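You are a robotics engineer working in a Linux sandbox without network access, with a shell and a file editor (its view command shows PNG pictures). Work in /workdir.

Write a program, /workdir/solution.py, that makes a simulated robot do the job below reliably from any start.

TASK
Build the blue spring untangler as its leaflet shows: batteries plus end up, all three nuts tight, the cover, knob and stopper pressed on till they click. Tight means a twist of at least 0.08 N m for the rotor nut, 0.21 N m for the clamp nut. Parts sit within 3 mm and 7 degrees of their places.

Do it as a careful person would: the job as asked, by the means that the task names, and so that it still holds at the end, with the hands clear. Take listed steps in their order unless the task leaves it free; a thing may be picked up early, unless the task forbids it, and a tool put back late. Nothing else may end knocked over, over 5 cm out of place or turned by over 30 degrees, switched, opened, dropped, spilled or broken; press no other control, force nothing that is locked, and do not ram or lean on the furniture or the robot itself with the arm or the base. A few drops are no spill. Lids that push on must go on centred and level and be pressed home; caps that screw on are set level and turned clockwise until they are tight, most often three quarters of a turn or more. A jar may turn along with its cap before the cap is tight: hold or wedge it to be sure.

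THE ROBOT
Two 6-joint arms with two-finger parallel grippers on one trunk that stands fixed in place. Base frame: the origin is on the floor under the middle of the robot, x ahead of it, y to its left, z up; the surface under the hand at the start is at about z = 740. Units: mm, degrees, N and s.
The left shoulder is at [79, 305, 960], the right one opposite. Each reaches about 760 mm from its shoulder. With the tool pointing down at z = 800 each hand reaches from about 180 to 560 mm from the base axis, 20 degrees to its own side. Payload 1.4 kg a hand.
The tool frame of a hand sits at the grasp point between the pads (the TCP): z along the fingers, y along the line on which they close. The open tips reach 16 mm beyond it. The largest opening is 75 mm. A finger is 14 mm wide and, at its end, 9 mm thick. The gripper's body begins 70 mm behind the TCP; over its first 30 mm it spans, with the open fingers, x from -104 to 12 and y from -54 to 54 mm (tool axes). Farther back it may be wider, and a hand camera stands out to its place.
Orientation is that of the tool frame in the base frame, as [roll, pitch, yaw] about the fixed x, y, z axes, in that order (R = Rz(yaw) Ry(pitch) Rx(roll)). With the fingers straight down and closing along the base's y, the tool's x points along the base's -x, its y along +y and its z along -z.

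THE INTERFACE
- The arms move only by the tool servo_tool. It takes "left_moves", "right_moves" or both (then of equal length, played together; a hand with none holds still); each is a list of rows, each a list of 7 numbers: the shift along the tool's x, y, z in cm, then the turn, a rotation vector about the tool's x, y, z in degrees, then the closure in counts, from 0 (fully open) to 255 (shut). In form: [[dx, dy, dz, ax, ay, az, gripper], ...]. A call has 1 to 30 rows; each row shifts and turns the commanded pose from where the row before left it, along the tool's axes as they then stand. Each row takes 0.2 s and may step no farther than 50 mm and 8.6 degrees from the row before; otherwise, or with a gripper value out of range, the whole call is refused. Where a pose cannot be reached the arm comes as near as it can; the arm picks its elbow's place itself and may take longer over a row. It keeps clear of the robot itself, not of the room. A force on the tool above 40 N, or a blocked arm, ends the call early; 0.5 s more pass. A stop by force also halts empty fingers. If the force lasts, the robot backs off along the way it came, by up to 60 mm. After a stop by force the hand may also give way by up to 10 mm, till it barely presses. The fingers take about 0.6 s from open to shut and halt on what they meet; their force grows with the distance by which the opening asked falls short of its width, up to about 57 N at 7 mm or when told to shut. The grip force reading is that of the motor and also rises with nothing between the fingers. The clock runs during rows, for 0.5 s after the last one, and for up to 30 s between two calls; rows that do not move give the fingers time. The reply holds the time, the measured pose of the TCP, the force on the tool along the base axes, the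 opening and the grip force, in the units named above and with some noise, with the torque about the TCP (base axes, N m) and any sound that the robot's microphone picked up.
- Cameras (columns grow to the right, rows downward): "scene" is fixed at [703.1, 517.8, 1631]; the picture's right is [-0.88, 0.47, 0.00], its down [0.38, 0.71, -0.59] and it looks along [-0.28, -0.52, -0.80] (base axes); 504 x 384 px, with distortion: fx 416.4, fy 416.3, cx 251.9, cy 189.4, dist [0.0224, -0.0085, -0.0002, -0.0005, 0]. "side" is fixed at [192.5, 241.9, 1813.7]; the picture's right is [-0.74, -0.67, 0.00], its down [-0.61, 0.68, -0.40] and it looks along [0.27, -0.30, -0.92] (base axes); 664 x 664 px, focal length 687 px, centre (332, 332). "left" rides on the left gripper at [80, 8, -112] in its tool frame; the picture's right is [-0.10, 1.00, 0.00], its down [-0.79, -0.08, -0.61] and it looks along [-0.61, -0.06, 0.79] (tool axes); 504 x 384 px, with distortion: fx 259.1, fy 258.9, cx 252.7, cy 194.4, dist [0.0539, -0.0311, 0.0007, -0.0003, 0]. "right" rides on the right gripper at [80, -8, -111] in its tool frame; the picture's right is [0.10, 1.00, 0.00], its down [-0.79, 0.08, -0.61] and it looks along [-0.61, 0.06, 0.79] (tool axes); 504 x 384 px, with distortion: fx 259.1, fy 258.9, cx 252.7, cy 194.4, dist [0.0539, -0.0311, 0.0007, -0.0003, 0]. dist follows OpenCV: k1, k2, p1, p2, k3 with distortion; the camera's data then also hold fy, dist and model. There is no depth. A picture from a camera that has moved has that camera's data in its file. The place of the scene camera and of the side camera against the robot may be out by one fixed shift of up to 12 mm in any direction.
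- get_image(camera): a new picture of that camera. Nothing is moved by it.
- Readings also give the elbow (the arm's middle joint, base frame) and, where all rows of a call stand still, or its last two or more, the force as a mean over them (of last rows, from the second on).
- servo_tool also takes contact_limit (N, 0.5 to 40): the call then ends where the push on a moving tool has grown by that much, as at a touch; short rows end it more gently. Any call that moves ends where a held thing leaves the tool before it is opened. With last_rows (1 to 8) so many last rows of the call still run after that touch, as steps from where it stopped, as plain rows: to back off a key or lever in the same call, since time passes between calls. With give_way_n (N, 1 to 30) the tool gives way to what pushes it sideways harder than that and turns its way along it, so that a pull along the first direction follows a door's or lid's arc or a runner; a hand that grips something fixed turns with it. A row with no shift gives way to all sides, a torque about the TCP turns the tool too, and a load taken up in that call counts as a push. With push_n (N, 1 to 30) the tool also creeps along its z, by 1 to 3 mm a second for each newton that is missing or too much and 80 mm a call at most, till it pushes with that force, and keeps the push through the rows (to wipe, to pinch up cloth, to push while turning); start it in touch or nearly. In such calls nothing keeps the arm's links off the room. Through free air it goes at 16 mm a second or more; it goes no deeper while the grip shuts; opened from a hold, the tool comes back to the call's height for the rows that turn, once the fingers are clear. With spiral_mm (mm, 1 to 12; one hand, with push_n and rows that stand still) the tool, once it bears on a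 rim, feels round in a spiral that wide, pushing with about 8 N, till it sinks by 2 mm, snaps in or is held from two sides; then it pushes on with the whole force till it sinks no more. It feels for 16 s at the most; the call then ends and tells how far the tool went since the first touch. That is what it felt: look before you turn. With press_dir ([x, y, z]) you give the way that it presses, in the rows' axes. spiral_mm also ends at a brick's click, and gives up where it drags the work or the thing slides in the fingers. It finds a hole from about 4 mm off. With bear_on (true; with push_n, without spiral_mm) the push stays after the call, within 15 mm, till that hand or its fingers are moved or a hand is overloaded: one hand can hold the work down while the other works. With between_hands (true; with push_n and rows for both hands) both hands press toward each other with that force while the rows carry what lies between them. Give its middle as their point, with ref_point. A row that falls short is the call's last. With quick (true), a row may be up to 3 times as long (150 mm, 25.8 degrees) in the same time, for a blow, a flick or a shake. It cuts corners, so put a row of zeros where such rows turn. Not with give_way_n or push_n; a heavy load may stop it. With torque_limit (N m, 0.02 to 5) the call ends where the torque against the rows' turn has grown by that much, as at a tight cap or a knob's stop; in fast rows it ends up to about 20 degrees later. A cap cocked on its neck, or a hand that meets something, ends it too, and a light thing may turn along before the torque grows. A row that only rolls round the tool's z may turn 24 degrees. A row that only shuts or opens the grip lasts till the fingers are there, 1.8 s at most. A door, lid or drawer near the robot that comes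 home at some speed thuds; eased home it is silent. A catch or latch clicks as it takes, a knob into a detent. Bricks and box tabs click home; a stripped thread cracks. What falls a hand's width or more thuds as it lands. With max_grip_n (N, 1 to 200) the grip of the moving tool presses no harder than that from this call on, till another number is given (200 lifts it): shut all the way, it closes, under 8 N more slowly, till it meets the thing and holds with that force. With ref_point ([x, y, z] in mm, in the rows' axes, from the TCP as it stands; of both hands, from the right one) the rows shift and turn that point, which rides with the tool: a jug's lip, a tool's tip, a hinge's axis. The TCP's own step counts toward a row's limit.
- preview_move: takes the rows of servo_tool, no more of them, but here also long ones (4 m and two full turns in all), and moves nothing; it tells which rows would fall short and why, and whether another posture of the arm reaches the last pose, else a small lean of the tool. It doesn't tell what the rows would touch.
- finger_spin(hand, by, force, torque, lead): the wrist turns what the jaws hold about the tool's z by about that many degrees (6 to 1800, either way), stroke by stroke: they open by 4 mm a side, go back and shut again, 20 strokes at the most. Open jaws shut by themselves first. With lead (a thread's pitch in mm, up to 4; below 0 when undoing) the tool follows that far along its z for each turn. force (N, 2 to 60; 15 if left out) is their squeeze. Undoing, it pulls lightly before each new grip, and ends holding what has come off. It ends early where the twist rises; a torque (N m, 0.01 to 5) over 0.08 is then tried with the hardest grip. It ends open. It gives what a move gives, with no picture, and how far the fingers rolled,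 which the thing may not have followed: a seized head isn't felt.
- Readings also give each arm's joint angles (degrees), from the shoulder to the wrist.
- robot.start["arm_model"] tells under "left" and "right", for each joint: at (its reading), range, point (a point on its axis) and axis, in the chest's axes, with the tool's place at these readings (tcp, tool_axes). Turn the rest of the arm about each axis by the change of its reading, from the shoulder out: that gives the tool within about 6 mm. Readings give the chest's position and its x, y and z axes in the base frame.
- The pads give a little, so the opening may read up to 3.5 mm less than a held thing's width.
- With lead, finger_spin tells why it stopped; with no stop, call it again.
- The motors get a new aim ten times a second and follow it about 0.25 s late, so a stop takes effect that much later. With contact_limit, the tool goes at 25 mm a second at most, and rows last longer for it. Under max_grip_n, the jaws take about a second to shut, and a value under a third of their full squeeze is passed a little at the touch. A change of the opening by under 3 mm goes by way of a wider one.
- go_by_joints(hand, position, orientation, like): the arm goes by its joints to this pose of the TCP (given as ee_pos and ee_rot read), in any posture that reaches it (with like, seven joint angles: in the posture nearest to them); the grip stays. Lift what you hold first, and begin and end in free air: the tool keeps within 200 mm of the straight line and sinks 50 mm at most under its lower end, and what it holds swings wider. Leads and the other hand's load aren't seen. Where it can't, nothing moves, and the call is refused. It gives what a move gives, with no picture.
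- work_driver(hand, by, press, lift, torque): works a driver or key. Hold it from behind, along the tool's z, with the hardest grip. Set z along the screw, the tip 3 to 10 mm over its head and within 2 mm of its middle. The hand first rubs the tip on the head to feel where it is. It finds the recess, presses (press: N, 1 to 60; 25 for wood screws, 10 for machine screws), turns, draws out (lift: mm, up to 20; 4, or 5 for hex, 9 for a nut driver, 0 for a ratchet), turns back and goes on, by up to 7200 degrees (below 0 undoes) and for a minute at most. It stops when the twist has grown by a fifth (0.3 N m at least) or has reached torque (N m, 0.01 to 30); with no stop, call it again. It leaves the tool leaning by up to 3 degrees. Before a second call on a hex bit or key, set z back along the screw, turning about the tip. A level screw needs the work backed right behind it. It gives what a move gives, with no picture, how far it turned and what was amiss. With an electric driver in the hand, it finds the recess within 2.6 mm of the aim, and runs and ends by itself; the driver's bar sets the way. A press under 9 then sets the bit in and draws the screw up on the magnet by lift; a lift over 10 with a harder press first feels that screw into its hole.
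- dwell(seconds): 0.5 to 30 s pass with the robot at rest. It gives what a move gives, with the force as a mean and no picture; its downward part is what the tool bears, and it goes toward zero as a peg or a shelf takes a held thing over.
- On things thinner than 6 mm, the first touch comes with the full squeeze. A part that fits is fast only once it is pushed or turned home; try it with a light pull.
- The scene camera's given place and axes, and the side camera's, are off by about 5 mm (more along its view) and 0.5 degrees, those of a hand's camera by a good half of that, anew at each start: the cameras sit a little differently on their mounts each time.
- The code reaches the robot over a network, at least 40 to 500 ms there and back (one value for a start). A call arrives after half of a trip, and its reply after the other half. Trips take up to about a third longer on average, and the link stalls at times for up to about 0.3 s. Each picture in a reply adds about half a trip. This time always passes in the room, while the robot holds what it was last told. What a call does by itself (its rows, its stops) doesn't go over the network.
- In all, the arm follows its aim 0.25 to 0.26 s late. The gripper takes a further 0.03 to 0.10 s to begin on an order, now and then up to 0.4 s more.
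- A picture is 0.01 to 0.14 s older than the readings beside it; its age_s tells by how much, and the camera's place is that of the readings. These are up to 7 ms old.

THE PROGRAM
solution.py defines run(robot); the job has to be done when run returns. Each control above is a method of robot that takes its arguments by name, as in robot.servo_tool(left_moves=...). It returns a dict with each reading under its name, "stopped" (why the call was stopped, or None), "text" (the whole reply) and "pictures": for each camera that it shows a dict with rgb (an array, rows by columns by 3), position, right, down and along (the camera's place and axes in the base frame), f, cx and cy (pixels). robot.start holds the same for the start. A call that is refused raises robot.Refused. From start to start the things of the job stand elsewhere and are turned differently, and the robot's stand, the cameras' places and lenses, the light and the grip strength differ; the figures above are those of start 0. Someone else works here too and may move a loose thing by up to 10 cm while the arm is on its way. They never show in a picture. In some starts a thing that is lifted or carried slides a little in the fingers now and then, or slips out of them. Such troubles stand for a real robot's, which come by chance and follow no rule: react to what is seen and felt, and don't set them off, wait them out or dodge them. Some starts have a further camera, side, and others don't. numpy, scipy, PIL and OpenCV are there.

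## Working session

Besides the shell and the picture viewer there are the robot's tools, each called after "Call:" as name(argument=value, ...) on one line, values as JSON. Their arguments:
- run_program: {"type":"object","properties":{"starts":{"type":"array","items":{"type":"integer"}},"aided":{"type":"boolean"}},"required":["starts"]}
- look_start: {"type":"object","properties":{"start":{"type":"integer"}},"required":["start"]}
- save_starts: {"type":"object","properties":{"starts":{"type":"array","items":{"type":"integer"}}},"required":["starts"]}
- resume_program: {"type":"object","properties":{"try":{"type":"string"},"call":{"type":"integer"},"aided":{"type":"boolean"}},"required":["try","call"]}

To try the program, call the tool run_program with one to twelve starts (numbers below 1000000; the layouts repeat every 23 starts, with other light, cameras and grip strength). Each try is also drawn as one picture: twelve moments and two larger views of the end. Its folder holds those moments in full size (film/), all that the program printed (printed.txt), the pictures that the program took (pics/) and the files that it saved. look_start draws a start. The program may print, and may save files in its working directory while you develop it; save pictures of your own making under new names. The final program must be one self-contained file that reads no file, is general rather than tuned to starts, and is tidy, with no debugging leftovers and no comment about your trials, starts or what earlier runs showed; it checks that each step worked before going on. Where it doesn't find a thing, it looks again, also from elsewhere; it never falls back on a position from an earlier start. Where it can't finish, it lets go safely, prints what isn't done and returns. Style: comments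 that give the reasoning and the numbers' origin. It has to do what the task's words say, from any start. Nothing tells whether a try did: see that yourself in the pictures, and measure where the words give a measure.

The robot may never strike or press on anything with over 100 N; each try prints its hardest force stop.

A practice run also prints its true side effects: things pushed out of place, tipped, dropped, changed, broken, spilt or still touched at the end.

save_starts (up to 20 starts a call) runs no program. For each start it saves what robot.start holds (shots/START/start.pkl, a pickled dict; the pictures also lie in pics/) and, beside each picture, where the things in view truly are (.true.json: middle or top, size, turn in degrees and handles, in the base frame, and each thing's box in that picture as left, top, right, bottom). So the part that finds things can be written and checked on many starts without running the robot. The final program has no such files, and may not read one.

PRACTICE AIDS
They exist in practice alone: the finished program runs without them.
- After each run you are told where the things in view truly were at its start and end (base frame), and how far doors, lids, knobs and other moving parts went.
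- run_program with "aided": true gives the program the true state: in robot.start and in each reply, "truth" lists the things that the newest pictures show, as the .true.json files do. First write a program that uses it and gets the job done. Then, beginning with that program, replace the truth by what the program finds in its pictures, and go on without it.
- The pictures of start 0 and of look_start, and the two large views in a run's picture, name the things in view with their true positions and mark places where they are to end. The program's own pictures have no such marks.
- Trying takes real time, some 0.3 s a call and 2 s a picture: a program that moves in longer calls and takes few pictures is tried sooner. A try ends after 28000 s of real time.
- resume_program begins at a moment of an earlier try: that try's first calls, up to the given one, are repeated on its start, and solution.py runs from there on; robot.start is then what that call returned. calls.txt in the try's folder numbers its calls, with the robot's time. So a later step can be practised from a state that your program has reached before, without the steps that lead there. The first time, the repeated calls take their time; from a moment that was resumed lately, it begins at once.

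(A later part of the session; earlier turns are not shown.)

```bash
cd /workdir; cat src/5_planner.py
```

```text
# ---------------------------------------------------------------- what goes where

class Step:
    """One part's place. depth: how far it goes down from where it first could catch on something.

    on: the step whose part carries this one. click: it is pressed home. pitch and torque: it is screwed down.
    beside: it comes down this far beside its seat (along x), where it would graze a taller part.
    part is what has been let go in the seat. home: it has clicked, or a nut has been run down; tight comes last.
    thread is how far a nut has yet to go, by the count of its strokes: both sorts take six turns.
    """

    def __init__(self, kind, x, y, z, depth, on=None, click=False, pitch=0.0, torque=0.0, beside=0.0):
        self.kind, self.seat, self.depth, self.beside = kind, shift(x, y, z), depth, beside
        self.on, self.click, self.pitch, self.torque = on, click, pitch, torque
        self.part, self.home, self.tight, self.thread = None, not (pitch or click), not pitch, 6 * pitch

    def undo(self):
        """What is in the seat counts as a loose part again."""
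        self.part.fitted, self.part = False, None
        self.home, self.thread = self.home and not self.pitch, 6 * self.pitch

    def clicked(self):
        return self.click and self.home

    def done(self):
        return bool(self.part and self.part.fitted and self.home)

    def has(self, part):
        """Whether the part is in this seat, rightly or not."""
        return part.kind is self.kind and norm((part.T - self.seat)[:3, 3] * [1, 1, 0.4]) < 10


def leaflet_steps():
    """In the leaflet's order; of two like parts the farther goes first, so that the nearer doesn't hide its place."""
    rotor, plate = Step(ROTOR, 0, 0, HOUSING + 9.9, 8.9), Step(PLATE, 0, 0, HOUSING + 59.6, 26.4)
    hopper = Step(HOPPER, 0, 0, HOUSING + 60.7, 7.8, plate)
    return [*[Step(CELL, CELLS[0] + x, CELLS[1], DECK, 32.7) for x in (16, -16)],
            Step(DIAL, *KNOB, 29, 8.9, click=True), Step(COVER, *CELLS, 35.6, 7.1, click=True),
            Step(SPACER, 0, 0, HOUSING, 18.8), rotor, Step(ROTOR_NUT, 0, 0, HOUSING + 18.8, 12.1, pitch=1, torque=0.08),
            *[Step(PEG, 0, y, HOUSING + 18.8, 6.9, rotor) for y in (SOCKET, -SOCKET)],
            Step(BIN, CUP, 0, DECK + 1, 3.8), Step(DRUM, 0, 0, HOUSING, 18.8), Step(SLIDE, CHUTE, 0, HOUSING, 7.3, beside=-4), plate,
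            *[Step(CLAMP_NUT, 0, y, HOUSING + 68.5, 17.5, pitch=1.25, torque=0.21) for y in (POST, -POST)],
            hopper, Step(STOPPER, 0, 0, HOUSING + 96.7, 6, hopper, click=True)]


class Part:
    """A part as last seen; T is its pose in the frame of the untangler's base, and score how surely it is there."""

    def __init__(self, kind, T):
        self.kind, self.T, self.fitted, self.score = kind, T, False, 1.0

    def points(self):
        return move(self.T, self.kind.points)

    def middle(self):
        return move(self.T, self.kind.middle)

    def gap(self, other):
        return cKDTree(self.points()).query(other.points())[0].min()

    def poses(self):
        """Either end of a lying peg may become its top."""
        return [self.T] + [self.T @ up(PEG.height) @ OVER] * (self.kind is PEG and lean(self.T) > 10)


# ---------------------------------------------------------------- grips
# A grip is a heading about the part's z and an angle about the line on which the fingers close (0: from
# straight above). The steps are finer near the steepest angles at which the hand still clears the table.

ANGLES = np.r_[-180:-50:10, -50:-30:4, -30:40:5, 40:66:3, 70:80:5, 80:180:10]
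RISE = 45.0  # a hand comes straight down this far: more than the deepest seat and the tallest part above a grip


def holds(kind, angle, rest):
    """Tool poses on a part at this angle, the longest hold first, and what each costs.

    The tips stay above the kind's floor, and 2 mm over the table that the part lies on in the pose rest;
    for a part as thin as a peg they brush it.
    Of like holds, the one in the middle of the fingertip keeps the rest of the hand farthest off.
    """
    R = Ry(-angle) @ DOWN
    x, z = np.meshgrid(np.arange(-18, 18.1), np.arange(kind.zone[0] - 15, kind.zone[1] + 15))
    at = np.c_[x.ravel(), np.zeros(x.size), z.ravel()]
    tips = at[:, None] + move(R, [(7, 0, 16), (-7, 0, 16)])
    low = 0.2 if kind.radius < 5 else 2
    at = at[(move(rest, tips)[..., 2].min(1) >= low) & ((tips[..., 2].min(1) >= kind.floor) | (abs(angle) > 35 and lean(rest) > 10))]
    on_pad = (np.linspace(*kind.zone, 12)[:, None] * [0, 0, 1] - at[:, None]) @ R[:3, :3]
    inside = np.minimum(7 - np.abs(on_pad[..., 0]), np.minimum(16 - on_pad[..., 2], on_pad[..., 2] + 6))
    hold = np.clip(inside / 4, 0, 1).mean(1) * np.ptp(kind.zone)
    order = np.argsort(0.05 * norm(on_pad.mean(1) - [0, 0, 10]) - hold)[:(hold > 1.5).sum()]
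    G = np.tile(R, (len(order), 1, 1))
    G[:, :3, 3] = at[order]
    return G, 6 / np.maximum(hold[order], 1)


class Grips:
    """Every grip that a part offers as it lies: the fingers must close nearly level.

    G is the tool's pose on the held part and reach its pose before the fingers close. They differ only for
    the makeshift grips, which are drawn at random: off centre, with the tips alone, or askew so that the
    closing fingers turn the part into line.
    """

    known = {}

    def __init__(self, kind, T, makeshift=False):
        rest, rows, rng = kind.resting(pose(T[:3, :3], 0)), [], np.random.default_rng(0)
        for heading, width in kind.widths.items():
            if abs((rest @ Rz(heading))[2, 1]) > 0.08 + 0.05 * (kind is SLIDE):
                continue
            for k in np.flatnonzero((rest @ Rz(heading) @ Ry(-ANGLES))[:, 2, 2] > 0.15):
                over = Rz(heading) @ shift(-math.copysign(kind.wall, ANGLES[k]) * (heading % 180 > 0), 0, 0)
                key = kind.name, k, tuple(np.round((rest @ over)[2] * [10, 10, 10, 1]))
                    self.known[key] = holds(kind, ANGLES[k], rest @ over)
                if len(self.known[key][1]):
                    rows.append((over, heading * 100 + k, width, *self.known[key]))
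        grips = [(over @ G[0],) * 2 + (key, width, width, cost[0]) for over, key, width, G, cost in rows]
        for _ in range(4000 * makeshift * bool(rows)):
            over, _, width, G, cost = rows[rng.integers(len(rows))]
            i, (along, yaw, roll) = int(len(cost) * rng.random() ** 2), rng.uniform(-1, 1, 3)
            held = over @ shift(along * kind.flat, 0, 0) @ G[i]
            yaw *= 5 if len(kind.widths) > 6 and lean(T) < 10 else 30
            roll *= 20 * (kind.radius < 15) * rng.integers(2)
            pivot = pose(np.c_[np.cross(held[:3, 1], rest[2, :3]), held[:3, 1], rest[2, :3]], move(held, [0, 0, 9]))
            skew = pivot @ Rz(yaw) @ Rx(roll) @ np.linalg.inv(pivot)
            askew = math.radians(math.hypot(yaw * (abs(yaw) > 5 or len(kind.widths) <= 6), roll))
            grips.append((held, skew @ held, 0, width, (width + 18 * math.sin(askew)) / math.cos(askew),
                          2 + cost[i] + 12 * askew + along ** 2))
        grips = grips or [(np.eye(4), np.eye(4), 0, 0, 0, np.inf)]
        self.G, self.reach, self.key, self.width, self.span, self.cost = (np.array(c) for c in zip(*grips))

    def only(self, rows):
        other = copy.copy(self)
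        other.__dict__ = {name: column[rows] for name, column in vars(self).items()}
        return other


class Site:
    """What each grip G costs an arm with the part at each of the poses; the way is checked only when asked.

    Pairs of a pose and a grip with the same key put the hand in the same place.
    """

    def __init__(self, arm, kind, poses, G, widths, obstacles, keys=None):
        self.arm, self.kind, self.poses = arm, kind, np.reshape(poses, (-1, 4, 4))
        self.obstacles = obstacles[cKDTree(self.poses[:, :3, 3]).query(obstacles, distance_upper_bound=240)[0] < 240]
        shape = len(self.poses), len(G)
        _, first, slot = np.unique(np.arange(np.prod(shape)) if keys is None else keys, True, True)
        self.pose, grip = np.unravel_index(first, shape)
        self.slot, self.width, self.tools = slot.reshape(shape), widths[grip], self.poses[self.pose] @ G[grip]
        height = self.tools[:, 2]
        body = (height[:, :3] @ HAND_CORNERS.T).min(1) + height[:, 3]
        tips = 16 * height[:, 2] - np.abs(height[:, 0]) * 7 - np.abs(height[:, 1]) * (self.width / 2 + 12) + height[:, 3]
        self.opening, self.lowest = np.full(len(first), np.nan), np.minimum(body, tips)
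        self.cost = np.where((body < TABLE + 3) | (tips < TABLE - 0.5), np.inf, crowding((body - TABLE) / 3))
        # at 10 degrees of tilt a push straight down puts no moment on the soft wrist
        self.cost += ((np.degrees(np.arcsin(-height[:, 0])) - 10) / 30) ** 2
        k = np.flatnonzero(np.isfinite(self.cost))
        self.cost[k] += np.maximum(*(arm.strain(arm.joints(up(z) @ self.tools[k])) for z in (0, RISE)))

    def check(self, k):
        """Choose the opening that leaves most room on the way straight down, and add the cost of what it leaves."""
        to_tool, width = inv(self.tools[k]), self.width[k]
        way = np.array([0, 9, 22, RISE])[:, None, None] * [0, 0, 1]
        own = (move(self.poses[self.pose[k]], self.kind.points) - way).reshape(-1, 3)
        best, self.opening[k] = 0, 0
        if width < 69 and hand_gap(move(to_tool, own), width + 4, width + 4) > 0.2:
            P = (self.obstacles[self.obstacles[:, 2] > self.lowest[k] - 8] - way).reshape(-1, 3)
            P = move(to_tool, P[P[:, 2] > self.lowest[k] - 8])
            for play in (8, 5, 3, 2):
                opening = min(width + 2 * play, 74)
                room = min(hand_gap(P, width, opening), play)
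                if room > best:
                    best, self.opening[k] = room, opening
                if room >= play - 1 or room + play < 2.5:
                    break
        self.cost[k] += crowding(best) if best > 0.5 else np.inf

    def cheapest(self, extra, count=1):
        """The grips that cost least here, with what each costs besides."""
        while True:
            total = self.cost[self.slot[0]] + extra
            rows = [k for k in np.argsort(total)[:count] if total[k] < 60]
            fresh = [k for k in self.slot[0, rows] if np.isnan(self.opening[k])]
            if not fresh:
                return rows, total[rows]
            for k in fresh:
                self.check(k)


def crowding(room):
    """Cost of passing this close (mm); the hand's place is good to about 1.5 mm."""
    return (np.maximum(5.5 - room, 0) / 1.5) ** 2 + 10 * np.maximum(1.8 - room, 0) ** 2


class Carry:
    """The cheapest way for one arm to take a part from one site to another; cost is infinite if there is none."""

    def __init__(self, grips, start, end, worst, extra=0.0):
        self.cost, self.arm = np.inf, start.arm
        while True:
            total = grips.cost + start.cost[start.slot] + end.cost[end.slot] + extra
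            k, grip = np.unravel_index(np.argmin(total), total.shape)
            a, b = start.slot[0, grip], end.slot[k, grip]
            if not total[k, grip] < worst:
                return
            if np.isnan(start.opening[a]):
                start.check(a)
            elif np.isnan(end.opening[b]):
                end.check(b)
            else:
                break
        self.cost, self.G, self.reach, self.width = total[k, grip], grips.G[grip], grips.reach[grip], grips.width[grip]
        self.start, self.end, self.opening, self.release = start.poses[0], end.poses[k], start.opening[a], end.opening[b]


def symmetries(kind):
    return np.arange(0, 360, 360 // kind.fold if kind.fold else 10)


class Bench:
    """Everything on the table, and the search for ways to move the parts about on it.

    All is kept in the frame of the untangler's base. That is loose; room is where this frame lay at first.
    """

    HULL, STORES, SHEET, ROBOT = BASE.points(3.5), FURNITURE.points(7), LEAFLET.points(9), KEEP_OFF.points(12)
    DIRECT = 9  # a dearer carry is worth setting the part down on the way

    def __init__(self, belief, arms):
        self.belief, self.arms, self.parts, self.steps = belief, arms, [], leaflet_steps()
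        self.room, self.leaflet, self.failed = np.eye(4), LEAFLET_PLACE, []

    def world(self, T):
        return self.belief.base() @ T

    def rebase(self, before):
        """The base has left the pose before; what is not fixed to it has stayed where it was."""
        back = inv(self.belief.base()) @ before
        self.room, self.leaflet = back @ self.room, back @ self.leaflet
        for part in self.parts:
            part.T = part.T if part.fitted else back @ part.T

    def missing(self):
        kinds = [step.kind for step in self.steps]
        return [kind for kind in dict.fromkeys(kinds) if kinds.count(kind) > sum(part.kind is kind for part in self.parts)]

    def obstacles(self, *without, parts=None, hull=HULL):
        clouds = [hull, move(self.room, self.STORES), move(self.leaflet @ shift(-3, 0, 0), self.SHEET)]
        clouds += [part.points() for part in (self.parts if parts is None else parts) if part not in without]
        return np.vstack([move(self.belief.base(), np.vstack(clouds)), self.ROBOT])

    def seat(self, step):
        """A seat that another part provides goes with that part as it was seen to lie, level."""
        if not step.on or not step.on.part:
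            return step.seat
        T = step.on.part.T
        yaw = wrap(bearing(T[:, 0]), 180) if step.on.kind.fold else 0
        return shift(*T[:2, 3], 0) @ Rz(yaw) @ step.seat

    def wariness(self, tools):
        """Tool poses like those at which something went wrong cost more."""
        return sum(6 * np.exp(-norm((tools - tool)[:, :3].reshape(-1, 12) * ([3, 3, 3, 0.05] * 3))) for tool in self.failed)

    def wary(self, sites):
        for site in sites:
            site.cost += self.wariness(site.tools)
        return sites

    def sites(self, part, T, grips, obstacles):
        """For each arm, the site where the part is taken up."""
        return self.wary([Site(arm, part.kind, self.world(T), grips.reach, grips.span, obstacles) for arm in self.arms])

    def ends(self, kind, T, grips, obstacles, turns):
        keys = (turns[:, None] * 100 + grips.key) % 36000
        return self.wary([Site(arm, kind, self.world(T) @ Rz(turns), grips.G, grips.width, obstacles, keys) for arm in self.arms])

    @staticmethod
    def carry(grips, starts, ends, worst):
        best = None
        for start, end in zip(starts, ends):
            way = Carry(grips, start, end, worst)
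            if way.cost < worst:
                best, worst = way, way.cost
        return best

    def taking(self, part, obstacles):
        """What it costs at best to take the part up where it lies."""
        grips = Grips(part.kind, part.T)
        return min(min(site.cheapest(grips.cost)[1], default=np.inf) for site in self.sites(part, part.T, grips, obstacles))

    def spots(self, part, obstacles):
        """Free places on the table: the easiest, and the easiest for the left arm, the right, and both."""
        x, y = np.meshgrid(np.arange(BENCH[0] + 30, 120, 12), np.arange(BENCH[2] + 50, BENCH[3] - 50, 12))
        grid = move(self.room, np.c_[x.ravel(), y.ravel(), np.zeros(x.size)])
        room = cKDTree(obstacles[:, :2]).query(move(self.belief.base(), grid)[:, :2])[0] - part.kind.radius
        reach = np.array([norm(move(self.belief.base(), grid)[:, :2] - shoulder(arm.side)[:2]) for arm in self.arms])
        cost = (np.maximum(45 - room, 0) / 10) ** 2 + np.where((room < 12) | (norm(grid - part.T[:3, 3]) < 5), np.inf, 0)
        found = []
        for distance in (reach.min(0), *reach, reach.max(0)):
            k = np.argmin(cost + ((distance - 390) / 60) ** 2)
            if np.isfinite(cost[k]):
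                found.append(shift(*grid[k]))
                cost[norm(grid - grid[k]) < 40] = np.inf
        return found

    def pedestal(self, part):
        """The top of the closed battery cover: from there a small part can be taken with the hand nearly level,
        which on the table its camera forbids, and only so does a hand from afar get between the posts."""
        free = part.kind.radius < 25 and lean(part.T) < 10 and norm(part.T[:2, 3] - CELLS) > 20
        return [shift(-5, 8, COVER.height) @ step.seat for step in self.steps if free and step.kind is COVER and step.part]

    def detour(self, part, T, seat, obstacles, worst):
        """The first carry of the best way that stands the part on a free spot and goes on from there to the seat."""
        kind, best, stands = part.kind, None, [np.eye(4)]
        grips, standing = Grips(kind, T), Grips(kind, np.eye(4))
        starts, seats = self.sites(part, T, grips, obstacles), self.ends(kind, seat, standing, obstacles, symmetries(kind))
        if lean(T) > 10:
            # the hand can't tilt through quite a right angle, but a part let go leaning by 7 degrees stands up
            stands.append(kind.resting(twist(np.r_[0, 0, 0, unit(np.cross(T[2, :3], [0, 0, 1])) * math.radians(7)])))
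        for spot in self.spots(part, obstacles) + self.pedestal(part):
            there = self.sites(Part(kind, spot), spot, standing, obstacles) if kind.fold == 0 else None
            for stand in stands:
                turns = symmetries(kind) if lean(stand) < 1 else np.array([0])
                for yaw in (0,) if len(turns) > 6 else range(0, 360 // len(turns), 20):
                    then = spot @ Rz(yaw)
                    onward = self.carry(standing, there or self.sites(Part(kind, then), then, standing, obstacles),
                                        seats, worst - 1)
                    first = onward and self.carry(grips, starts, self.ends(kind, then @ stand, grips, obstacles, turns),
                                                  worst - onward.cost)
                    if first:
                        best, worst = first, first.cost + onward.cost
            if worst < 7:
                break
        return best

    def aside(self, part, obstacles, *keep_free):
        """A carry to an easy spot by whatever grip is to be had; the part stays lying as it lies.

        One that lies on its side is laid so that the hand can come at it from both ends.
        """
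        best, worst, spots = None, 60, self.spots(part, np.vstack([obstacles, *keep_free]))
        for T in part.poses() if spots else ():
            rest, grips = part.kind.resting(pose(T[:3, :3], 0)), Grips(part.kind, T, makeshift=True)
            poses = np.array([self.world(spot) @ Rz(yaw) @ rest for spot in spots for yaw in range(0, 360, 15)])
            for k, start in enumerate(self.sites(part, T, grips, obstacles)):
                few = grips.only(start.cheapest(grips.cost, 8)[0])
                if len(few.G):
                    out = unit(poses[:, :2, 3] - shoulder(start.arm.side)[:2])
                    way = Carry(few, self.sites(part, T, few, obstacles)[k],
                                Site(start.arm, part.kind, poses, few.G, few.width, obstacles), worst,
                                4 * ((poses[:, :2, 2] * out).sum(1)[:, None] - 0.4 * (lean(rest) > 10)) ** 2)
                    if way.cost < worst:
                        best, worst = way, way.cost
        return best

    def burden(self, part):
        """A loose part that stands on this one or hangs over it."""
        mine = part.points()
        for other in self.parts:
            if other is not part and not other.fitted and norm(other.T[:2, 3] - part.T[:2, 3]) < 100:
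                gap = other.points()[::2, None] - mine[::2]
                if np.any((norm(gap[..., :2]) < 2.5) & (gap[..., 2] > 0)) and other.middle()[2] > part.middle()[2] + 6:
                    return other
        return None

    def plan(self, part, step):
        """What comes next for this step: the part to carry, the carry, and whether it ends in the seat.

        A part other than the step's own is just to be got out of the way.
        """
        kind, obstacles, seat, above = part.kind, self.obstacles(part), self.seat(step), self.burden(part)
        if above:
            return above, None, False
        ways = []
        for T in part.poses():
            grips = Grips(kind, T)
            direct = self.carry(grips, self.sites(part, T, grips, obstacles),
                                self.ends(kind, seat, grips, obstacles, symmetries(kind)), 45)
            if direct and direct.cost < self.DIRECT:
                return part, direct, True
            first = self.detour(part, T, seat, obstacles, direct.cost - 3 if direct else 45)
            ways += [(first.cost, part, first, False)] if first else [(direct.cost, part, direct, True)] if direct else []
        if not ways or self.taking(part, obstacles) > 14:
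            # it is hard to get at: a makeshift grip may do better, above all once a neighbour is out of the way
            for other in [part] + [other for other in self.parts if other is not part and not other.fitted and part.gap(other) < 60]:
                freed = self.aside(part, self.obstacles(part, other))
                way = freed and (freed if other is part else self.aside(other, self.obstacles(other)))
                ways += [(freed.cost + 4 + (other is not part) * (2 + way.cost / 2), other, way, False)] if way else []
        return min(ways, key=lambda way: way[0], default=(0, part, None, False))[1:]

    def swing(self, step):
        """For turning a nut: the arm, the grip, the opening, and the headings of a stroke, clockwise."""
        seat, obstacles, grips, best = self.seat(step), self.obstacles(step.part), Grips(step.kind, np.eye(4)), (np.inf,)
        grips, turns = grips.only(grips.key < 100), np.arange(0, 360, 5)
        for arm in self.arms:
            site, = self.wary([Site(arm, step.kind, self.world(seat) @ Rz(turns), grips.G, grips.width, obstacles)])
            for span in (120, 90, 70, 60, 50, 40, 30):
                while True:
                    windows = site.slot[(np.arange(72)[:, None] + np.arange(span // 5 + 1)) % 72]
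                    total = site.cost[windows].max(1) + grips.cost + 300 / span  # short strokes take time
                    first, grip = np.unravel_index(np.argmin(total), total.shape)
                    fresh = [k for k in windows[first, :, grip] if np.isnan(site.opening[k])]
                    if not fresh or not total[first, grip] < best[0]:
                        break
                    site.check(fresh[len(fresh) // 2])
                if total[first, grip] < best[0]:
                    best = (total[first, grip], arm, grips.G[grip], site.opening[windows[first, :, grip]].min(),
                            turns[first] + np.linspace(span, 0, 1 + math.ceil(span / 7.6)))
        if best[0] == np.inf:
            raise Setback(f'no way to turn the {step.kind.name}')
        return best[1:]

    def shut_in(self):
        """A loose part between the base and the leaflet, where the posts keep every hand from it."""
        for part in self.parts:
            if not part.fitted and part.T[0, 3] > 40 and abs(part.T[1, 3]) < 120 and not any(step.has(part) for step in self.steps):
                if self.taking(part, self.obstacles(parts=[other for other in self.parts if other.fitted])) > 11:
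                    return part
        return None

    def slide(self, part):
        """The best shift of the base to free such a part, the space that it sweeps, and the parts that stand in that.

        It ends 38 mm from where it stood at first, toward the robot, which keeps it within 5 cm of its place.
        """
        plans = []
        for heading in range(130, 211, 20):
            way = move(self.room @ Rz(heading), [38, 0, 0]) * [1, 1, 0]
            swept = np.vstack([self.HULL + way / 2, self.HULL + way])
            near = cKDTree(swept[:, :2])
            hit = [other for other in self.parts if not other.fitted and other is not part and near.query(other.points()[:, :2])[0].min() < 10]
            plans.append((self.taking(part, self.obstacles(parts=[], hull=self.HULL + way)) + 5 * len(hit), way, swept, hit))
        return min(plans, key=lambda plan: plan[0])[1:]

    def hauling(self, way):
        """The carry that takes the base by its handle along this way."""
        grips, rest = Grips(HANDLE, np.eye(4)), self.HULL[(np.abs(self.HULL - HANDLE_PLACE[:3, 3]).max(1) > 29) | (self.HULL[:, 2] < DECK + 1)]
        starts = self.sites(Part(HANDLE, HANDLE_PLACE), HANDLE_PLACE, grips, self.obstacles(hull=rest))
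        ends = self.ends(HANDLE, shift(*way) @ HANDLE_PLACE, grips, self.obstacles(hull=rest + way), np.array([0]))
        return self.carry(grips, starts, ends, 45)

    def hemmed_in(self):
        """A loose part that would be much harder to take once the steps before its own are done."""
        built, loose = [], [part for part in self.parts if not part.fitted]
        for step in self.steps:
            for part in loose if not step.part else ():
                if part.kind is step.kind and norm(part.T[:2, 3]) < 200:
                    if self.taking(part, self.obstacles(parts=built)) > self.taking(part, self.obstacles(part)) + 5:
                        return part
            built.append(step.part or Part(step.kind, step.seat))
        return None
```

```bash
cd /workdir; cat g6.py; cat src/4_arms.py
```

```text
from lib import *
import time
L=pickle.load(open('layouts.pkl','rb'))
KN={'battery cell':CELL,'beater peg':PEG,'spacer ring':SPACER,'beater rotor':ROTOR,'untangler drum':DRUM,'outlet chute':SLIDE,'spring cup':BIN,'drum plate':PLATE,'feed hopper':HOPPER,'battery cover':COVER,'speed knob':DIAL,'rotor nut':ROTOR_NUT,'clamp nut':CLAMP_NUT}
def true_base(s):
    x,y=L[s][0][:2,3];return shift(535.4 if x<560 else 585.4,round((y-8-54.5)/50)*50+54.5,740)
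class Out(BaseException): pass
for run in sys.argv[1:]:
    s=int(run.split('start')[1])%23; t0=time.time()
    j=state(sorted(glob.glob(f'runs/{run}/state_*'))[0]); j.parts=[]; j.fallen=[]; j.focus=j.holder=None; j.room=np.eye(4)
    lines=open(f'runs/{run}/log.txt').read().split('\n')
    end=next((int(l.split()[0]) for l in lines if re.search(r's +(inspect|STEP|make_room|clear_away|pull_base|finish)',l)),9999)
    first=next(int(l.split()[0]) for l in lines if 's  search' in l)
    pics={p[0] for p in loads(f'runs/{run}/survey.pkl')}
    R=[r for r in records(run) if r['pic'] in pics and r['call']<=end]
    j.leaflet=LEAFLET_PLACE
    V=rebuilt(j,run,[r['call'] for r in R])
    views=[v for v in V if v.call<=first][-7:]; views=views[:3]+views[4:] if len(views)==7 else views; rest=[v for v in V if v.call>first]
    j.find_leaflet(views); n=len(rest)
    def visit(*a):
        if not rest: raise Out()
        return rest.pop(0)
    j.visit=visit
    try: j.search(views); msg='ok'
    except (Out,Hopeless) as e: msg='OUT '+str([k.name for k in j.missing()])
    B=true_base(s); bad=[]
    for p in j.parts:
        d=min([norm(np.array(t['centre'])-B[:3,3]-p.middle()) for t in L[s][1] if KN[t['name']] is p.kind],default=0)
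        if d>7: bad.append(f'{p.kind.name} {p.score:.2f} {p.middle()} off {d:.0f}')
    print(run,s,msg,f'used {n-len(rest)}/{n}',bad,f'{time.time()-t0:.0f}s',flush=True)


# ---------------------------------------------------------------- what is believed

class Estimate:
    """A pose T, and how its twist depends (J) on the errors of the belief."""

    def __init__(self, T, J):
        self.T, self.J = T, J

    def __matmul__(self, other):
        T, J = (other.T, other.J) if isinstance(other, Estimate) else (other, 0)
        return Estimate(self.T @ T, adjoint(inv(T)) @ self.J + J)

    def inv(self):
        return Estimate(inv(self.T), -adjoint(self.T) @ self.J)


class Belief:
    """A Kalman filter over named values, each of them a pose or six angles."""

    def __init__(self, *names):
        self.rows = {name: slice(6 * k, 6 * k + 6) for k, name in enumerate(names)}
        self.value, self.P = dict.fromkeys(names, np.eye(4)), np.zeros((6 * len(names),) * 2)

    def __getitem__(self, name):
        return Estimate(self.value[name], np.eye(len(self.P))[self.rows[name]])

    def base(self):
        return self.value['base']

    def blur(self, name, doubt, keep=1.0):
        rows = self.rows[name]
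        self.P[rows] *= keep
        self.P[:, rows] *= keep
        self.P[rows, rows] += doubt

    def reset(self, name, value, doubt):
        self.value[name] = value
        self.blur(name, doubt, 0.0)

    def doubt(self, estimate):
        return estimate.J @ self.P @ estimate.J.T

    def learn(self, predict, fit, doubt):
        """Take in a fit that began from predict() with this doubt; large corrections need a second pass."""
        J, done = predict().J, np.zeros(len(self.P))
        gain = self.P @ J.T @ np.linalg.inv(doubt)
        for _ in range(3):
            change = gain @ (untwist(inv(predict().T) @ fit.T) + J @ done) - done
            done += change
            for name, rows in self.rows.items():
                old = self.value[name]
                self.value[name] = old + np.degrees(change[rows]) if old.ndim == 1 else old @ twist(change[rows])
        self.P -= self.P @ J.T @ np.linalg.solve(np.eye(6) + fit.H @ doubt, fit.H @ J @ self.P)
        self.P = (self.P + self.P.T) / 2


# ---------------------------------------------------------------- an arm

class Arm:
    """Moves one arm by its joints. q are the joint angles as read, aim the pose last asked for.

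    The joints are springs with friction; STIFFNESS (N mm per radian) and STICK (degrees that a joint stays behind)
    were measured on the robot. Shaking the aim to and fro by a little more than STICK frees them.
    The belief holds the arm's errors: it reads its joints wrong by fixed offsets, its camera sits a little off
    on the hand (mount), and what is left over (play) changes as the arm moves.
    """

    STIFFNESS = np.array([80e3, 80e3, 80e3, 10e3, 10e3, 10e3])
    STICK = np.array([0.26, 0.82, -0.55, 0.6, 0.55, 0.45])
    DYING = (1.8, 1.8, 1.7, 1.6, 1.5, 1.35, 1.2, 1.05, 0)
    PLAY = spread(0.8, 0.25)
    FINGER = Mesh(*[box(*b) for b in STAIR]).points(11)
    CLOUDS = (FINGER, FINGER * [1, -1, 1], Mesh(*[box(*b) for b in BODY]).points(18), FOREARM_MESH.points(35), WRIST_MESH.points(30))

    def __init__(self, robot, belief, hand, listener):
        self.robot, self.belief, self.hand, self.side = robot, belief, hand, 1 if hand == 'left' else -1
        self.opening, self.squeeze, self.aim, self.sag, self.q, self.listener = 75, 200, None, np.zeros(6), None, listener
        self.note(robot.start)
        self.lens = inv(self.reading(robot.start)) @ camera_pose(robot.start['pictures'][hand])
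        belief.reset((hand, 'offsets'), np.zeros(6), np.diag(np.radians([1, 1, 1, 2.5, 2.5, 2.5]) ** 2))
        belief.reset((hand, 'mount'), np.eye(4), spread(3, 0.35))
        belief.reset((hand, 'play'), np.eye(4), self.PLAY)

    def reading(self, reply):
        return pose(Rotation.from_euler('xyz', reply[self.hand + '_ee_rot'], degrees=True).as_matrix(), reply[self.hand + '_ee_pos'])

    def note(self, reply):
        self.reply, self.width = reply, reply[self.hand + '_width']
        self.arrive(self.reading(reply))
        self.listener(reply, self.reading(reply)[:3, 3])

    def arrive(self, T):
        """What was known of the play fades over about 120 mm or 25 degrees; the shoulder's yaw has backlash besides."""
        q = backward(self.side, T)
        if np.isnan(q).any():
            return
        if self.q is not None:
            step, name = untwist(inv(forward(self.side, self.q)) @ T), (self.hand, 'play')
            keep = math.exp(-norm(step[:3]) / 120 - math.degrees(norm(step[3:])) / 25)
            slack = self.tool().J[:, self.belief.rows[self.hand, 'offsets']][:, 0] * math.radians(min(abs(q[0] - self.q[0]), 0.15))
            self.belief.value[name] = twist(keep * untwist(self.belief.value[name]))
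            self.belief.blur(name, (1 - keep ** 2) * self.PLAY + np.outer(slack, slack), keep)
        self.q = q

    def tool(self, q=None):
        """Where the tool truly is, now or at the reading q."""
        offsets = self.belief[self.hand, 'offsets']
        true = (self.q if q is None else q) + offsets.T
        T = forward(self.side, true)
        J = np.kron(np.eye(2), T[:3, :3].T) @ jacobian(self.side, true, T[:3, 3])
        return Estimate(T, J @ offsets.J) @ self.belief[self.hand, 'play']

    def camera(self, q=None):
        return self.tool(q) @ self.lens @ self.belief[self.hand, 'mount']

    def joints(self, T):
        """The readings at which the tool truly has the pose (or poses) T."""
        return backward(self.side, T @ inv(self.belief.value[self.hand, 'play']), BENT) - self.belief.value[self.hand, 'offsets']

    def strain(self, q):
        """The robot keeps the readings within the joints' ranges, but the joints' stops go by their true angles."""
        return np.maximum(strain(q), strain(q + self.belief.value[self.hand, 'offsets']))

    def allowed(self, q):
        """The nearest reading that leaves 3 degrees to those limits, for shaking and sag."""
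        offsets = self.belief.value[self.hand, 'offsets']
        return np.clip(q, LOWEST + 3 - np.minimum(offsets, 0), HIGHEST - 3 - np.maximum(offsets, 0))

    def frames(self, q):
        frames = chain(self.side, q + self.belief.value[self.hand, 'offsets'])
        return frames[-1] @ self.belief.value[self.hand, 'play'], frames[2], frames[3]

    def mesh(self, q=None):
        tool, elbow, wrist = self.frames(self.q if q is None else q)
        return (fingers(self.width) + PALM).at(tool) + FOREARM_MESH.at(elbow) + WRIST_MESH.at(wrist)

    def points(self, q=None):
        tool, elbow, wrist = self.frames(self.q if q is None else q)
        jaw = shift(0, self.width / 2, 0)
        return np.vstack([move(T, cloud) for T, cloud in zip((tool @ jaw, tool @ inv(jaw), tool, elbow, wrist), self.CLOUDS)])

    def view(self):
        reply = self.robot.get_image(camera=self.hand)
        view = View(reply['pictures'][self.hand])
        self.listener(reply, view.T[:3, 3])
        self.arrive(view.T @ inv(self.lens))
        view.arm, view.q, view.T = self, self.q, self.camera().T
        return view

    def take_aim(self):
        """Set the aim to where the arm is. Rows count from it; it is not known after a stop, and drifts over many rows."""
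        q, s, T = self.q, self.side, forward(self.side, self.q)
        with contextlib.suppress(self.robot.Refused):
            self.note(self.robot.go_by_joints(
                hand=self.hand, position=T[:3, 3].tolist(), like=[-s * q[0], q[1], 0, q[2], q[3], 90 + s * q[4], s * q[5]],
                orientation=Rotation.from_matrix(T[:3, :3]).as_euler('xyz', degrees=True).tolist()))
        self.aim = forward(self.side, self.q) if self.reply.get('stopped') else T

    def begin(self, opening):
        """A fresh start with an empty hand, whose fingers go to this opening with the next move."""
        self.opening, self.aim, self.sag = opening, None, np.zeros(6)

    def send(self, way, pace=1.0, **options):
        """Aim at these joint angles in turn, a row or more for each; pace 1 is 40 mm or 8 degrees a row."""
        if self.aim is None:
            self.take_aim()
        aims, last = [], backward(self.side, self.aim)
        for q in way:
            far = max(norm(jacobian(self.side, x, forward(self.side, x)[:3, 3])[:3] @ np.radians(q - last)) for x in (last, q))
            turn = max(norm(jacobian(self.side, x, 0)[3:] @ (q - last)) for x in (last, q))
            n = max(math.ceil(max(far / 40, turn / 8.2, np.abs(q - last).max() / 10) / pace), 1)
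            aims += [forward(self.side, last + (q - last) * k / n) for k in range(1, n + 1)]
            last = q
        steps = [untwist(inv(a) @ b) for a, b in zip([self.aim] + aims, aims)]
        rows = [np.r_[x[:3] / 10, np.degrees(x[3:])].round(5).tolist() + [round(255 * max(1 - self.opening / 75, 0))] for x in steps]
        for first in range(0, len(rows), 30):
            self.note(self.robot.servo_tool(**{self.hand + '_moves': rows[first:first + 30]}, max_grip_n=self.squeeze, **options))
            trouble = self.reply['stopped'] or 'would meet' in self.reply['text'] and 'it would meet the robot'
            if trouble:
                self.aim = None
                raise (Slip if 'left the tool' in trouble else Setback)(f'the {self.hand} arm was stopped: {trouble}')
            self.aim = aims[:first + 30][-1]

    def shaken(self, way, strengths):
        """The shoulder's friction grows with its load, by about a third from a middling to a full reach."""
        stick = self.STICK * [1, np.clip(0.7 + way[-1][1] / 80, 0.8, 1.35), 1, 1, 1, 1]
        return [q + stick * strength * (-1) ** k for k, (q, strength) in enumerate(zip(way, strengths))]

    def miss(self, q, upright=0.4):
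        """How far the tool is from where it would be at the reading q (mm); height counts by the factor upright."""
        return norm((forward(self.side, q) - forward(self.side, self.q))[:3, 3] * [1, 1, upright])

    def settle(self, q, within, via=(), pace=1.0, upright=0.4):
        """Come to rest at the reading q, in free air.

        Each try scatters by 0.7 mm sideways and up to 3 mm in height; the mean of what is missing, as under a
        part's weight, is added to the aim.
        """
        q, via = self.allowed(q), [self.allowed(x) for x in via]
        for attempt in range(4):
            self.send([x + self.sag for x in via + self.shaken([q] * 9, self.DYING)], pace)
            via, self.sag = [], np.clip(self.sag + (q - self.q) / (2 + attempt / 2), -1.2, 1.2)
            if self.miss(q, upright) < within * (1 + attempt / 6):
                return
        if self.miss(q) > within + 4:
            self.aim = None
            raise Setback(f'the {self.hand} arm stays {self.miss(q):.0f} mm from where it is sent')

    def line(self, T, step=8.0):
        """Readings along the straight way from here to the tool pose T."""
        here = self.tool().T
        x = untwist(inv(here) @ T)
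        n = math.ceil(max(norm(x[:3]), 150 * norm(x[3:])) / step + 1e-6)
        way = self.joints(np.array([here @ twist(x * k / n) for k in range(1, n + 1)]))
        if not np.isfinite(way).all():
            raise Setback('out of reach')
        return way

    def glide(self, T, within, step=8.0, upright=0.4):
        """Straight to the tool pose T, shaking on the way so that friction doesn't bend the line."""
        way = self.line(T, step)
        self.settle(way[-1], within, self.shaken(way, [1.4] * (len(way) - 1)), upright=upright)

    def grip(self, opening, squeeze=200, then=()):
        """Move the fingers while the arm stands still; then it may go on along a way."""
        self.opening, self.squeeze = opening, squeeze
        if self.aim is None:
            self.take_aim()
        self.send([backward(self.side, self.aim), *then])

    def straining(self, q, point, direction=(0, 0, -1)):
        """How far the aim must lie beyond the posture q for each newton of a push at this point."""
        return np.degrees(direction @ jacobian(self.side, q, point)[:3] / self.STIFFNESS)

    def bear(self, T, point, forces, radii=0.0, wiggle=0.0):
        """Go straight down to the tool pose T, then push down at the point with these forces, a row for each.

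        Meanwhile the aim circles at these radii, and turns to and fro about the point by wiggle degrees for
        each mm of them. An aim that simply lay deeper would push the part outward as well.
        """
        turn, radii = np.arange(len(forces)) * 0.75, radii * np.ones(len(forces))
        round_ = self.joints(np.array([shift(*point + [r * math.cos(a), r * math.sin(a), 0]) @ Rz(wiggle * r * math.sin(0.6 * a))
                                       @ shift(*-point) @ T for r, a in zip(radii, turn)]))
        way = np.vstack([self.line(T, 4), round_ + np.outer(forces, self.straining(self.q, point))])
        if not np.isfinite(way).all():
            raise Setback('out of reach')
        self.send(self.shaken(way + self.sag, [1.4] * (len(way) - 1) + [0]), 0.9)

    def pull(self, way):
        """Drag what the hand holds along this straight way; the pull grows by a newton whenever it stalls."""
        start, ahead, gone, force = self.tool().T, unit(way), 0, 1
        while gone < norm(way) - 3:
            if force > 20:
                raise Setback('the base does not slide')
            q = self.joints(shift(*ahead * min(gone + 4, norm(way))) @ start)
            self.send(self.shaken([q + force * self.straining(q, start[:3, 3], ahead)] * 5, (1.5, 1.4, 1.2, 1.05, 0)))
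            before, gone = gone, (self.tool().T - start)[:3, 3] @ ahead
            force += gone - before < 1.5
        self.send([self.q])
```

```bash
cd /workdir; sed -n 60,175p runs/022_start162/log.txt | cut -c1-200 | grep -v "settle\|fingers ok"
```

```text
  28   132s      r base ok  sh 0.88 pr 0.81 n 190 d 204 dx [ 0.  -0.1  0.3 -0.   0.  -0.3] sd [1.4 2.  1.4 0.3 0.3 0.3]
  29   140s    travel right  [ 42.   36.4 101.6   6.5 -12.3 -17.9] miss 3.5
  30   140s      r base ok  sh 0.80 pr 0.73 n 680 d 297 dx [ 2.1  0.1 -0.6  0.4 -0.2 -0.3] sd [1.2 1.4 1.3 0.3 0.3 0.3]
  30   140s      prove peg 0.82 [-141.8  117.2   -0.6] lean 0.3 yaw -1.7 | err [ 0.5  1.9 -0.6] true tilt 0 yaw -160
  30   140s     aside left cost 1 -30/10>-15/10 open 24/24 tcp [ 0.9 -0.5 38. ] [-136.2  267.7    0. ]
  30   140s   shift_aside peg 
  30   140s    take peg 
  31   150s      park right 
  33   155s     travel left   [-35.7  51.1  66.1  50.6  -1.5   3.2] miss 2.5
  34   155s       l base ok  sh 0.65 pr 0.57 n 304 d 328 dx [ 2.3  1.  -0.7 -0.1 -0.   0.4] sd [1.5 2.1 1.3 0.3 0.3 0.4]
  34   155s       l part ok  sh 1.00 pr 0.94 n 42 d 198 dx [-1.4 -0.6  0.2  0.2  0.   0. ] sd [2.5 2.5 0.8 0.5 0.5 0.2] -> [-143.1  116.6    0. ] lean 0.1 yaw -1.7 | err [-0.9  1.3  0.1] true tilt 0 y
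  36   159s       l base ok  sh 0.68 pr 0.62 n 246 d 312 dx [-0.3 -0.6  0.7  0.  -0.1  0.2] sd [0.7 0.8 0.8 0.2 0.2 0.2]
  36   159s       l part ok  sh 0.90 pr 0.85 n 50 d 173 dx [-0.1 -0.1  0.1 -0.   0.1  0. ] sd [0.7 0.6 0.8 0.5 0.5 0.1] -> [-143.   116.8    0.1] lean 0.1 yaw -1.7 | err [-0.9  1.5  0.1] true tilt 0 y
  38   162s       l base ok  sh 0.73 pr 0.66 n 160 d 305 dx [ 0.3  0.7  0.2  0.1 -0.1  0.2] sd [0.9 1.1 0.7 0.2 0.2 0.2]
  38   162s       l part ok  sh 1.00 pr 0.94 n 55 d 159 dx [ 0.   0.2  0.2 -0.   0.1 -0. ] sd [0.6 0.5 0.7 0.4 0.5 0.1] -> [-142.9  116.9    0.2] lean 0.2 yaw -1.7 | err [-0.8  1.6  0.3] true tilt 0 y
  39   164s     grip 0 w 7.3 force 45.0
  41   168s       l base ok  sh 0.68 pr 0.62 n 377 d 327 dx [ 0.1 -1.  -0.8 -0.1  0.1 -0. ] sd [1.3 1.5 0.9 0.2 0.2 0.3]
  41   168s       l part ok  sh 0.95 pr 0.92 n 42 d 160 dx [-0.3 -0.1 -0.4 -0.3 -0.2  0. ] sd [1.8 1.2 1.5 1.3 1.8 1. ] -> [-143.3  116.    44. ] lean 0.3 yaw -1.7 | err [-1.2  0.7  0.1] true tilt 0 y
  41   168s    set_down  24.4
  42   173s     travel left   [-17.8  36.8  91.4  39.7  -1.7   0.8] miss 0.8
  43   173s       l base ok  sh 0.77 pr 0.71 n 367 d 414 dx [ 0.1 -0.9 -2.5  0.2 -0.  -0.1] sd [2.1 2.  1.6 0.3 0.3 0.3]
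  43   173s       l part ok  sh 1.00 pr 0.95 n 42 d 160 dx [ 0.   0.1  0.   0.2  0.1 -0. ] sd [1.4 0.9 1.4 1.1 1.6 1. ] -> [-136.4  268.2   45.5] lean 0.3 yaw 13.5 | err [-0.5  2.7  0.5] true tilt 0 y
  45   179s     bear   [-137.4  267.1    0.1] lean 0.2 yaw 13.4 w 7.3 F [1.5, -0.3, -0.5]
  45   179s     let_go 24.4
  47   180s      grip 24 w 24.6 force 0.0
  48   184s pull_base
  48   184s  hauling  [-37.1   6.8   0. ] right cost 5 92/35>92/35 open 62/62 tcp [-0. -4. 21.]
  49   203s   park left 
  52   212s  travel right   [28.1 56.4 45.4 62.6 29.1 58.7] miss 1.3
  53   212s    r base ok  sh 0.74 pr 0.63 n 537 d 202 dx [-0.1 -0.   1.5  0.6 -0.2  0.2] sd [1.6 2.1 1.1 0.3 0.3 0.4]
  55   218s    r base BAD sh 0.43 pr 0.34 n 1103 d 124 dx [ 0.7  1.2  0.6  0.5 -0.   0.1] sd [1.1 1.8 0.9 0.3 0.3 0.3]
  55   218s    r base BAD sh 0.42 pr 0.35 n 1111 d 124 dx [ 0.7  1.2  0.6  0.5 -0.   0.1] sd [6.1 6.3 0.9 0.3 0.3 3. ]
  57   224s  grip 0 w 45.9 force 58.9
  58   225s    pull [-1.9  1.  -0.1] F [10.7, 2.0, 0.5] w 45.9
  59   227s    pull [-2.1  0.8 -0.4] F [7.8, 2.2, 0.7] w 46.0
  60   228s    pull [-2.1  1.  -0.8] F [-1.3, -2.0, 0.9] w 46.0
  61   230s    pull [-2.8  1.5 -0.1] F [12.9, 1.6, 0.0] w 46.0
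  62   232s    pull [-4.1  1.2 -0.7] F [7.0, -0.3, -0.6] w 46.0
  63   233s    pull [-6.8  1.  -1.2] F [2.6, -2.1, -0.1] w 46.0
  64   235s    pull [-7.5  1.4 -0.9] F [9.4, -0.5, 0.6] w 45.8
  65   236s    pull [-7.9  1.4 -0.7] F [12.8, 0.9, -0.3] w 45.8
  66   238s    pull [-10.1   1.3  -0.7] F [12.9, -0.5, 0.6] w 45.8
  67   240s    pull [-11.5   1.2  -0.9] F [11.9, -2.0, 0.2] w 45.8
  68   241s    pull [-11.9   1.6  -1.2] F [13.0, -2.1, 0.3] w 45.8
  69   243s    pull [-14.9   1.3  -1.3] F [11.0, -2.4, -0.1] w 45.8
  70   244s    pull [-17.5   1.7  -1.5] F [7.6, -4.1, -0.1] w 45.8
  71   246s    pull [-19.3   1.7  -1.3] F [10.3, -3.6, -0.3] w 45.8
  72   248s    pull [-21.6   1.6  -1.3] F [8.7, -3.7, 0.9] w 45.9
  73   249s    pull [-24.2   1.5  -1.6] F [9.2, -2.6, -0.5] w 45.9
  74   251s    pull [-26.5   2.   -1.6] F [13.8, -1.4, 0.0] w 45.9
  75   252s    pull [-28.1   2.3  -1.2] F [13.1, -1.7, 0.0] w 45.9
  76   254s    pull [-29.9   2.4  -1.6] F [10.5, -2.9, 0.9] w 45.9
  77   256s    pull [-31.5   2.3  -1.6] F [12.1, -2.6, -0.6] w 45.9
  78   257s    pull [-33.2   2.7  -1.2] F [16.3, -2.1, 1.1] w 45.9
  79   259s    pull [-34.5   2.7  -1.5] F [13.5, -2.3, -0.1] w 45.9
  80   260s    pull [-36.9   2.8  -1.8] F [15.7, -2.6, 1.5] w 45.9
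  81   262s    pull [-31.9   2.4  -1.4] F [-1.9, -0.7, 0.1] w 45.9
  82   262s  grip 62 w 61.9 force 0.1
  84   276s   park right 
  85   281s  travel left  [-44.2  36.9  62.3  53.5   5.7 -46.4] miss 1.3
  86   281s    l base ok  sh 0.83 pr 0.75 n 571 d 376 dx [ 2.8 -0.7  1.8 -0.2  0.1  0.6] sd [4.4 4.3 1.2 0.3 0.3 4. ]
  86   281s pull_base
  86   281s  hauling  [-9.4  1.9  0. ] left cost 4 -87/20>-87/20 open 62/62 tcp [ 0.  1. 21.]
  86   281s  SETBACK no way to make room behind the base
  86   281s recover
  88   302s  park left 
  89   302s  park right 
  90   302s pull_base
  90   302s  hauling  [-9.4  1.9  0. ] left cost 4 -87/20>-87/20 open 62/62 tcp [ 0.  1. 21.]
  90   302s  SETBACK no way to make room behind the base
  90   302s recover
  91   318s  park left 
  92   319s  park right 
  93   319s pull_base
  93   319s  hauling  [-9.4  1.9  0. ] left cost 4 -87/20>-87/20 open 62/62 tcp [ 0.  1. 21.]
  93   319s  SETBACK no way to make room behind the base
  93   319s recover
  94   334s  park left 
  95   335s  park right 
  96   335s STEP 0 battery cpu 166
  96   335s do battery
  96   335s  inspect battery
  97   354s   travel left  [ -2.8  30.  104.1  22.9   1.1  46.6] miss 3.3
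  99   361s   travel left  [  1.3  32.  102.3  27.7 -38.7 -60.2] miss 1.2
 100   361s     l base ok  sh 0.77 pr 0.71 n 380 d 475 dx [-0.2  0.4  0.3 -0.3  0.3  0.2] sd [3.1 2.2 2.1 0.3 0.3 0.5]
 100   361s     prove battery 0.65 [-61.6 321.    1.2] lean 0.3 yaw 0.5 | err [-0.7  1.7  1.2] true tilt 0 yaw -143
 100   361s     prove battery 0.81 [-64.5 320.2   0.9] lean 0.4 yaw -0.7 | err [-3.6  0.6  0.9] true tilt 0 yaw -143
 100   361s  plan battery battery battery left cost 4 -7/35>-46/35 open 41/35 tcp [-3.9  0.7 53. ] final True cpu 175
 100   361s  take battery 
 102   369s   travel left   [ -9.3  20.2 119.5   2.9  -1.8   0. ] miss 2.1
 103   369s     l base ok  sh 0.65 pr 0.59 n 374 d 423 dx [-2.5  0.8 -3.2  0.4  0.6 -0.1] sd [2.2 1.7 1.8 0.3 0.3 0.4]
 103   369s     l part ok  sh 0.93 pr 0.84 n 188 d 192 dx [ 2.8 -0.4  0.9  0.  -0.3 -0. ] sd [2.7 2.6 0.9 0.5 0.5 0.2] -> [-62.  319.5   0.4] lean 0.3 yaw -0.7 | err [-1.3 -0.5  0.4] true tilt 0 yaw -
 105   372s     l base ok  sh 0.62 pr 0.57 n 337 d 413 dx [ 0.5  0.8 -0.1 -0.1  0.1  0.1] sd [1.2 0.9 1.1 0.2 0.2 0.2]
 105   372s     l part ok  sh 0.94 pr 0.85 n 196 d 172 dx [-0.2  0.8  0.2  0.  -0.1 -0. ] sd [0.7 0.6 0.6 0.3 0.4 0.2] -> [-62.  319.6   0.5] lean 0.4 yaw -0.7 | err [-1.5 -0.1  0.5] true tilt 0 yaw -
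 107   376s     l base ok  sh 0.65 pr 0.60 n 318 d 409 dx [ 0.3  1.1 -0.8  0.1 -0.   0.1] sd [1.4 1.4 0.9 0.2 0.2 0.2]
 107   376s     l part ok  sh 0.97 pr 0.88 n 201 d 161 dx [-0.2  0.2 -0.1 -0.  -0.   0. ] sd [0.6 0.6 0.5 0.2 0.3 0.2] -> [-61.9 319.5   0.5] lean 0.4 yaw -0.7 | err [-1.7 -0.   0.5] true tilt 0 yaw -
 108   377s   grip 0 w 24.9 force 28.7
 110   381s     l base ok  sh 0.68 pr 0.61 n 381 d 422 dx [ 0.   0.7 -0.3  0.   0.4  0.1] sd [1.6 1.4 1.3 0.2 0.2 0.3]
 110   381s     l part ok  sh 0.96 pr 0.89 n 195 d 160 dx [-0.5 -0.1  0.  -0.2  0.2  0.2] sd [2.4 1.1 1.5 1.  2.  1. ] -> [-66.6 319.1  40.8] lean 0.7 yaw -0.7 | err [-1.8  0.4  0.8] true tilt 1 yaw -
 110   381s  insert battery 
```

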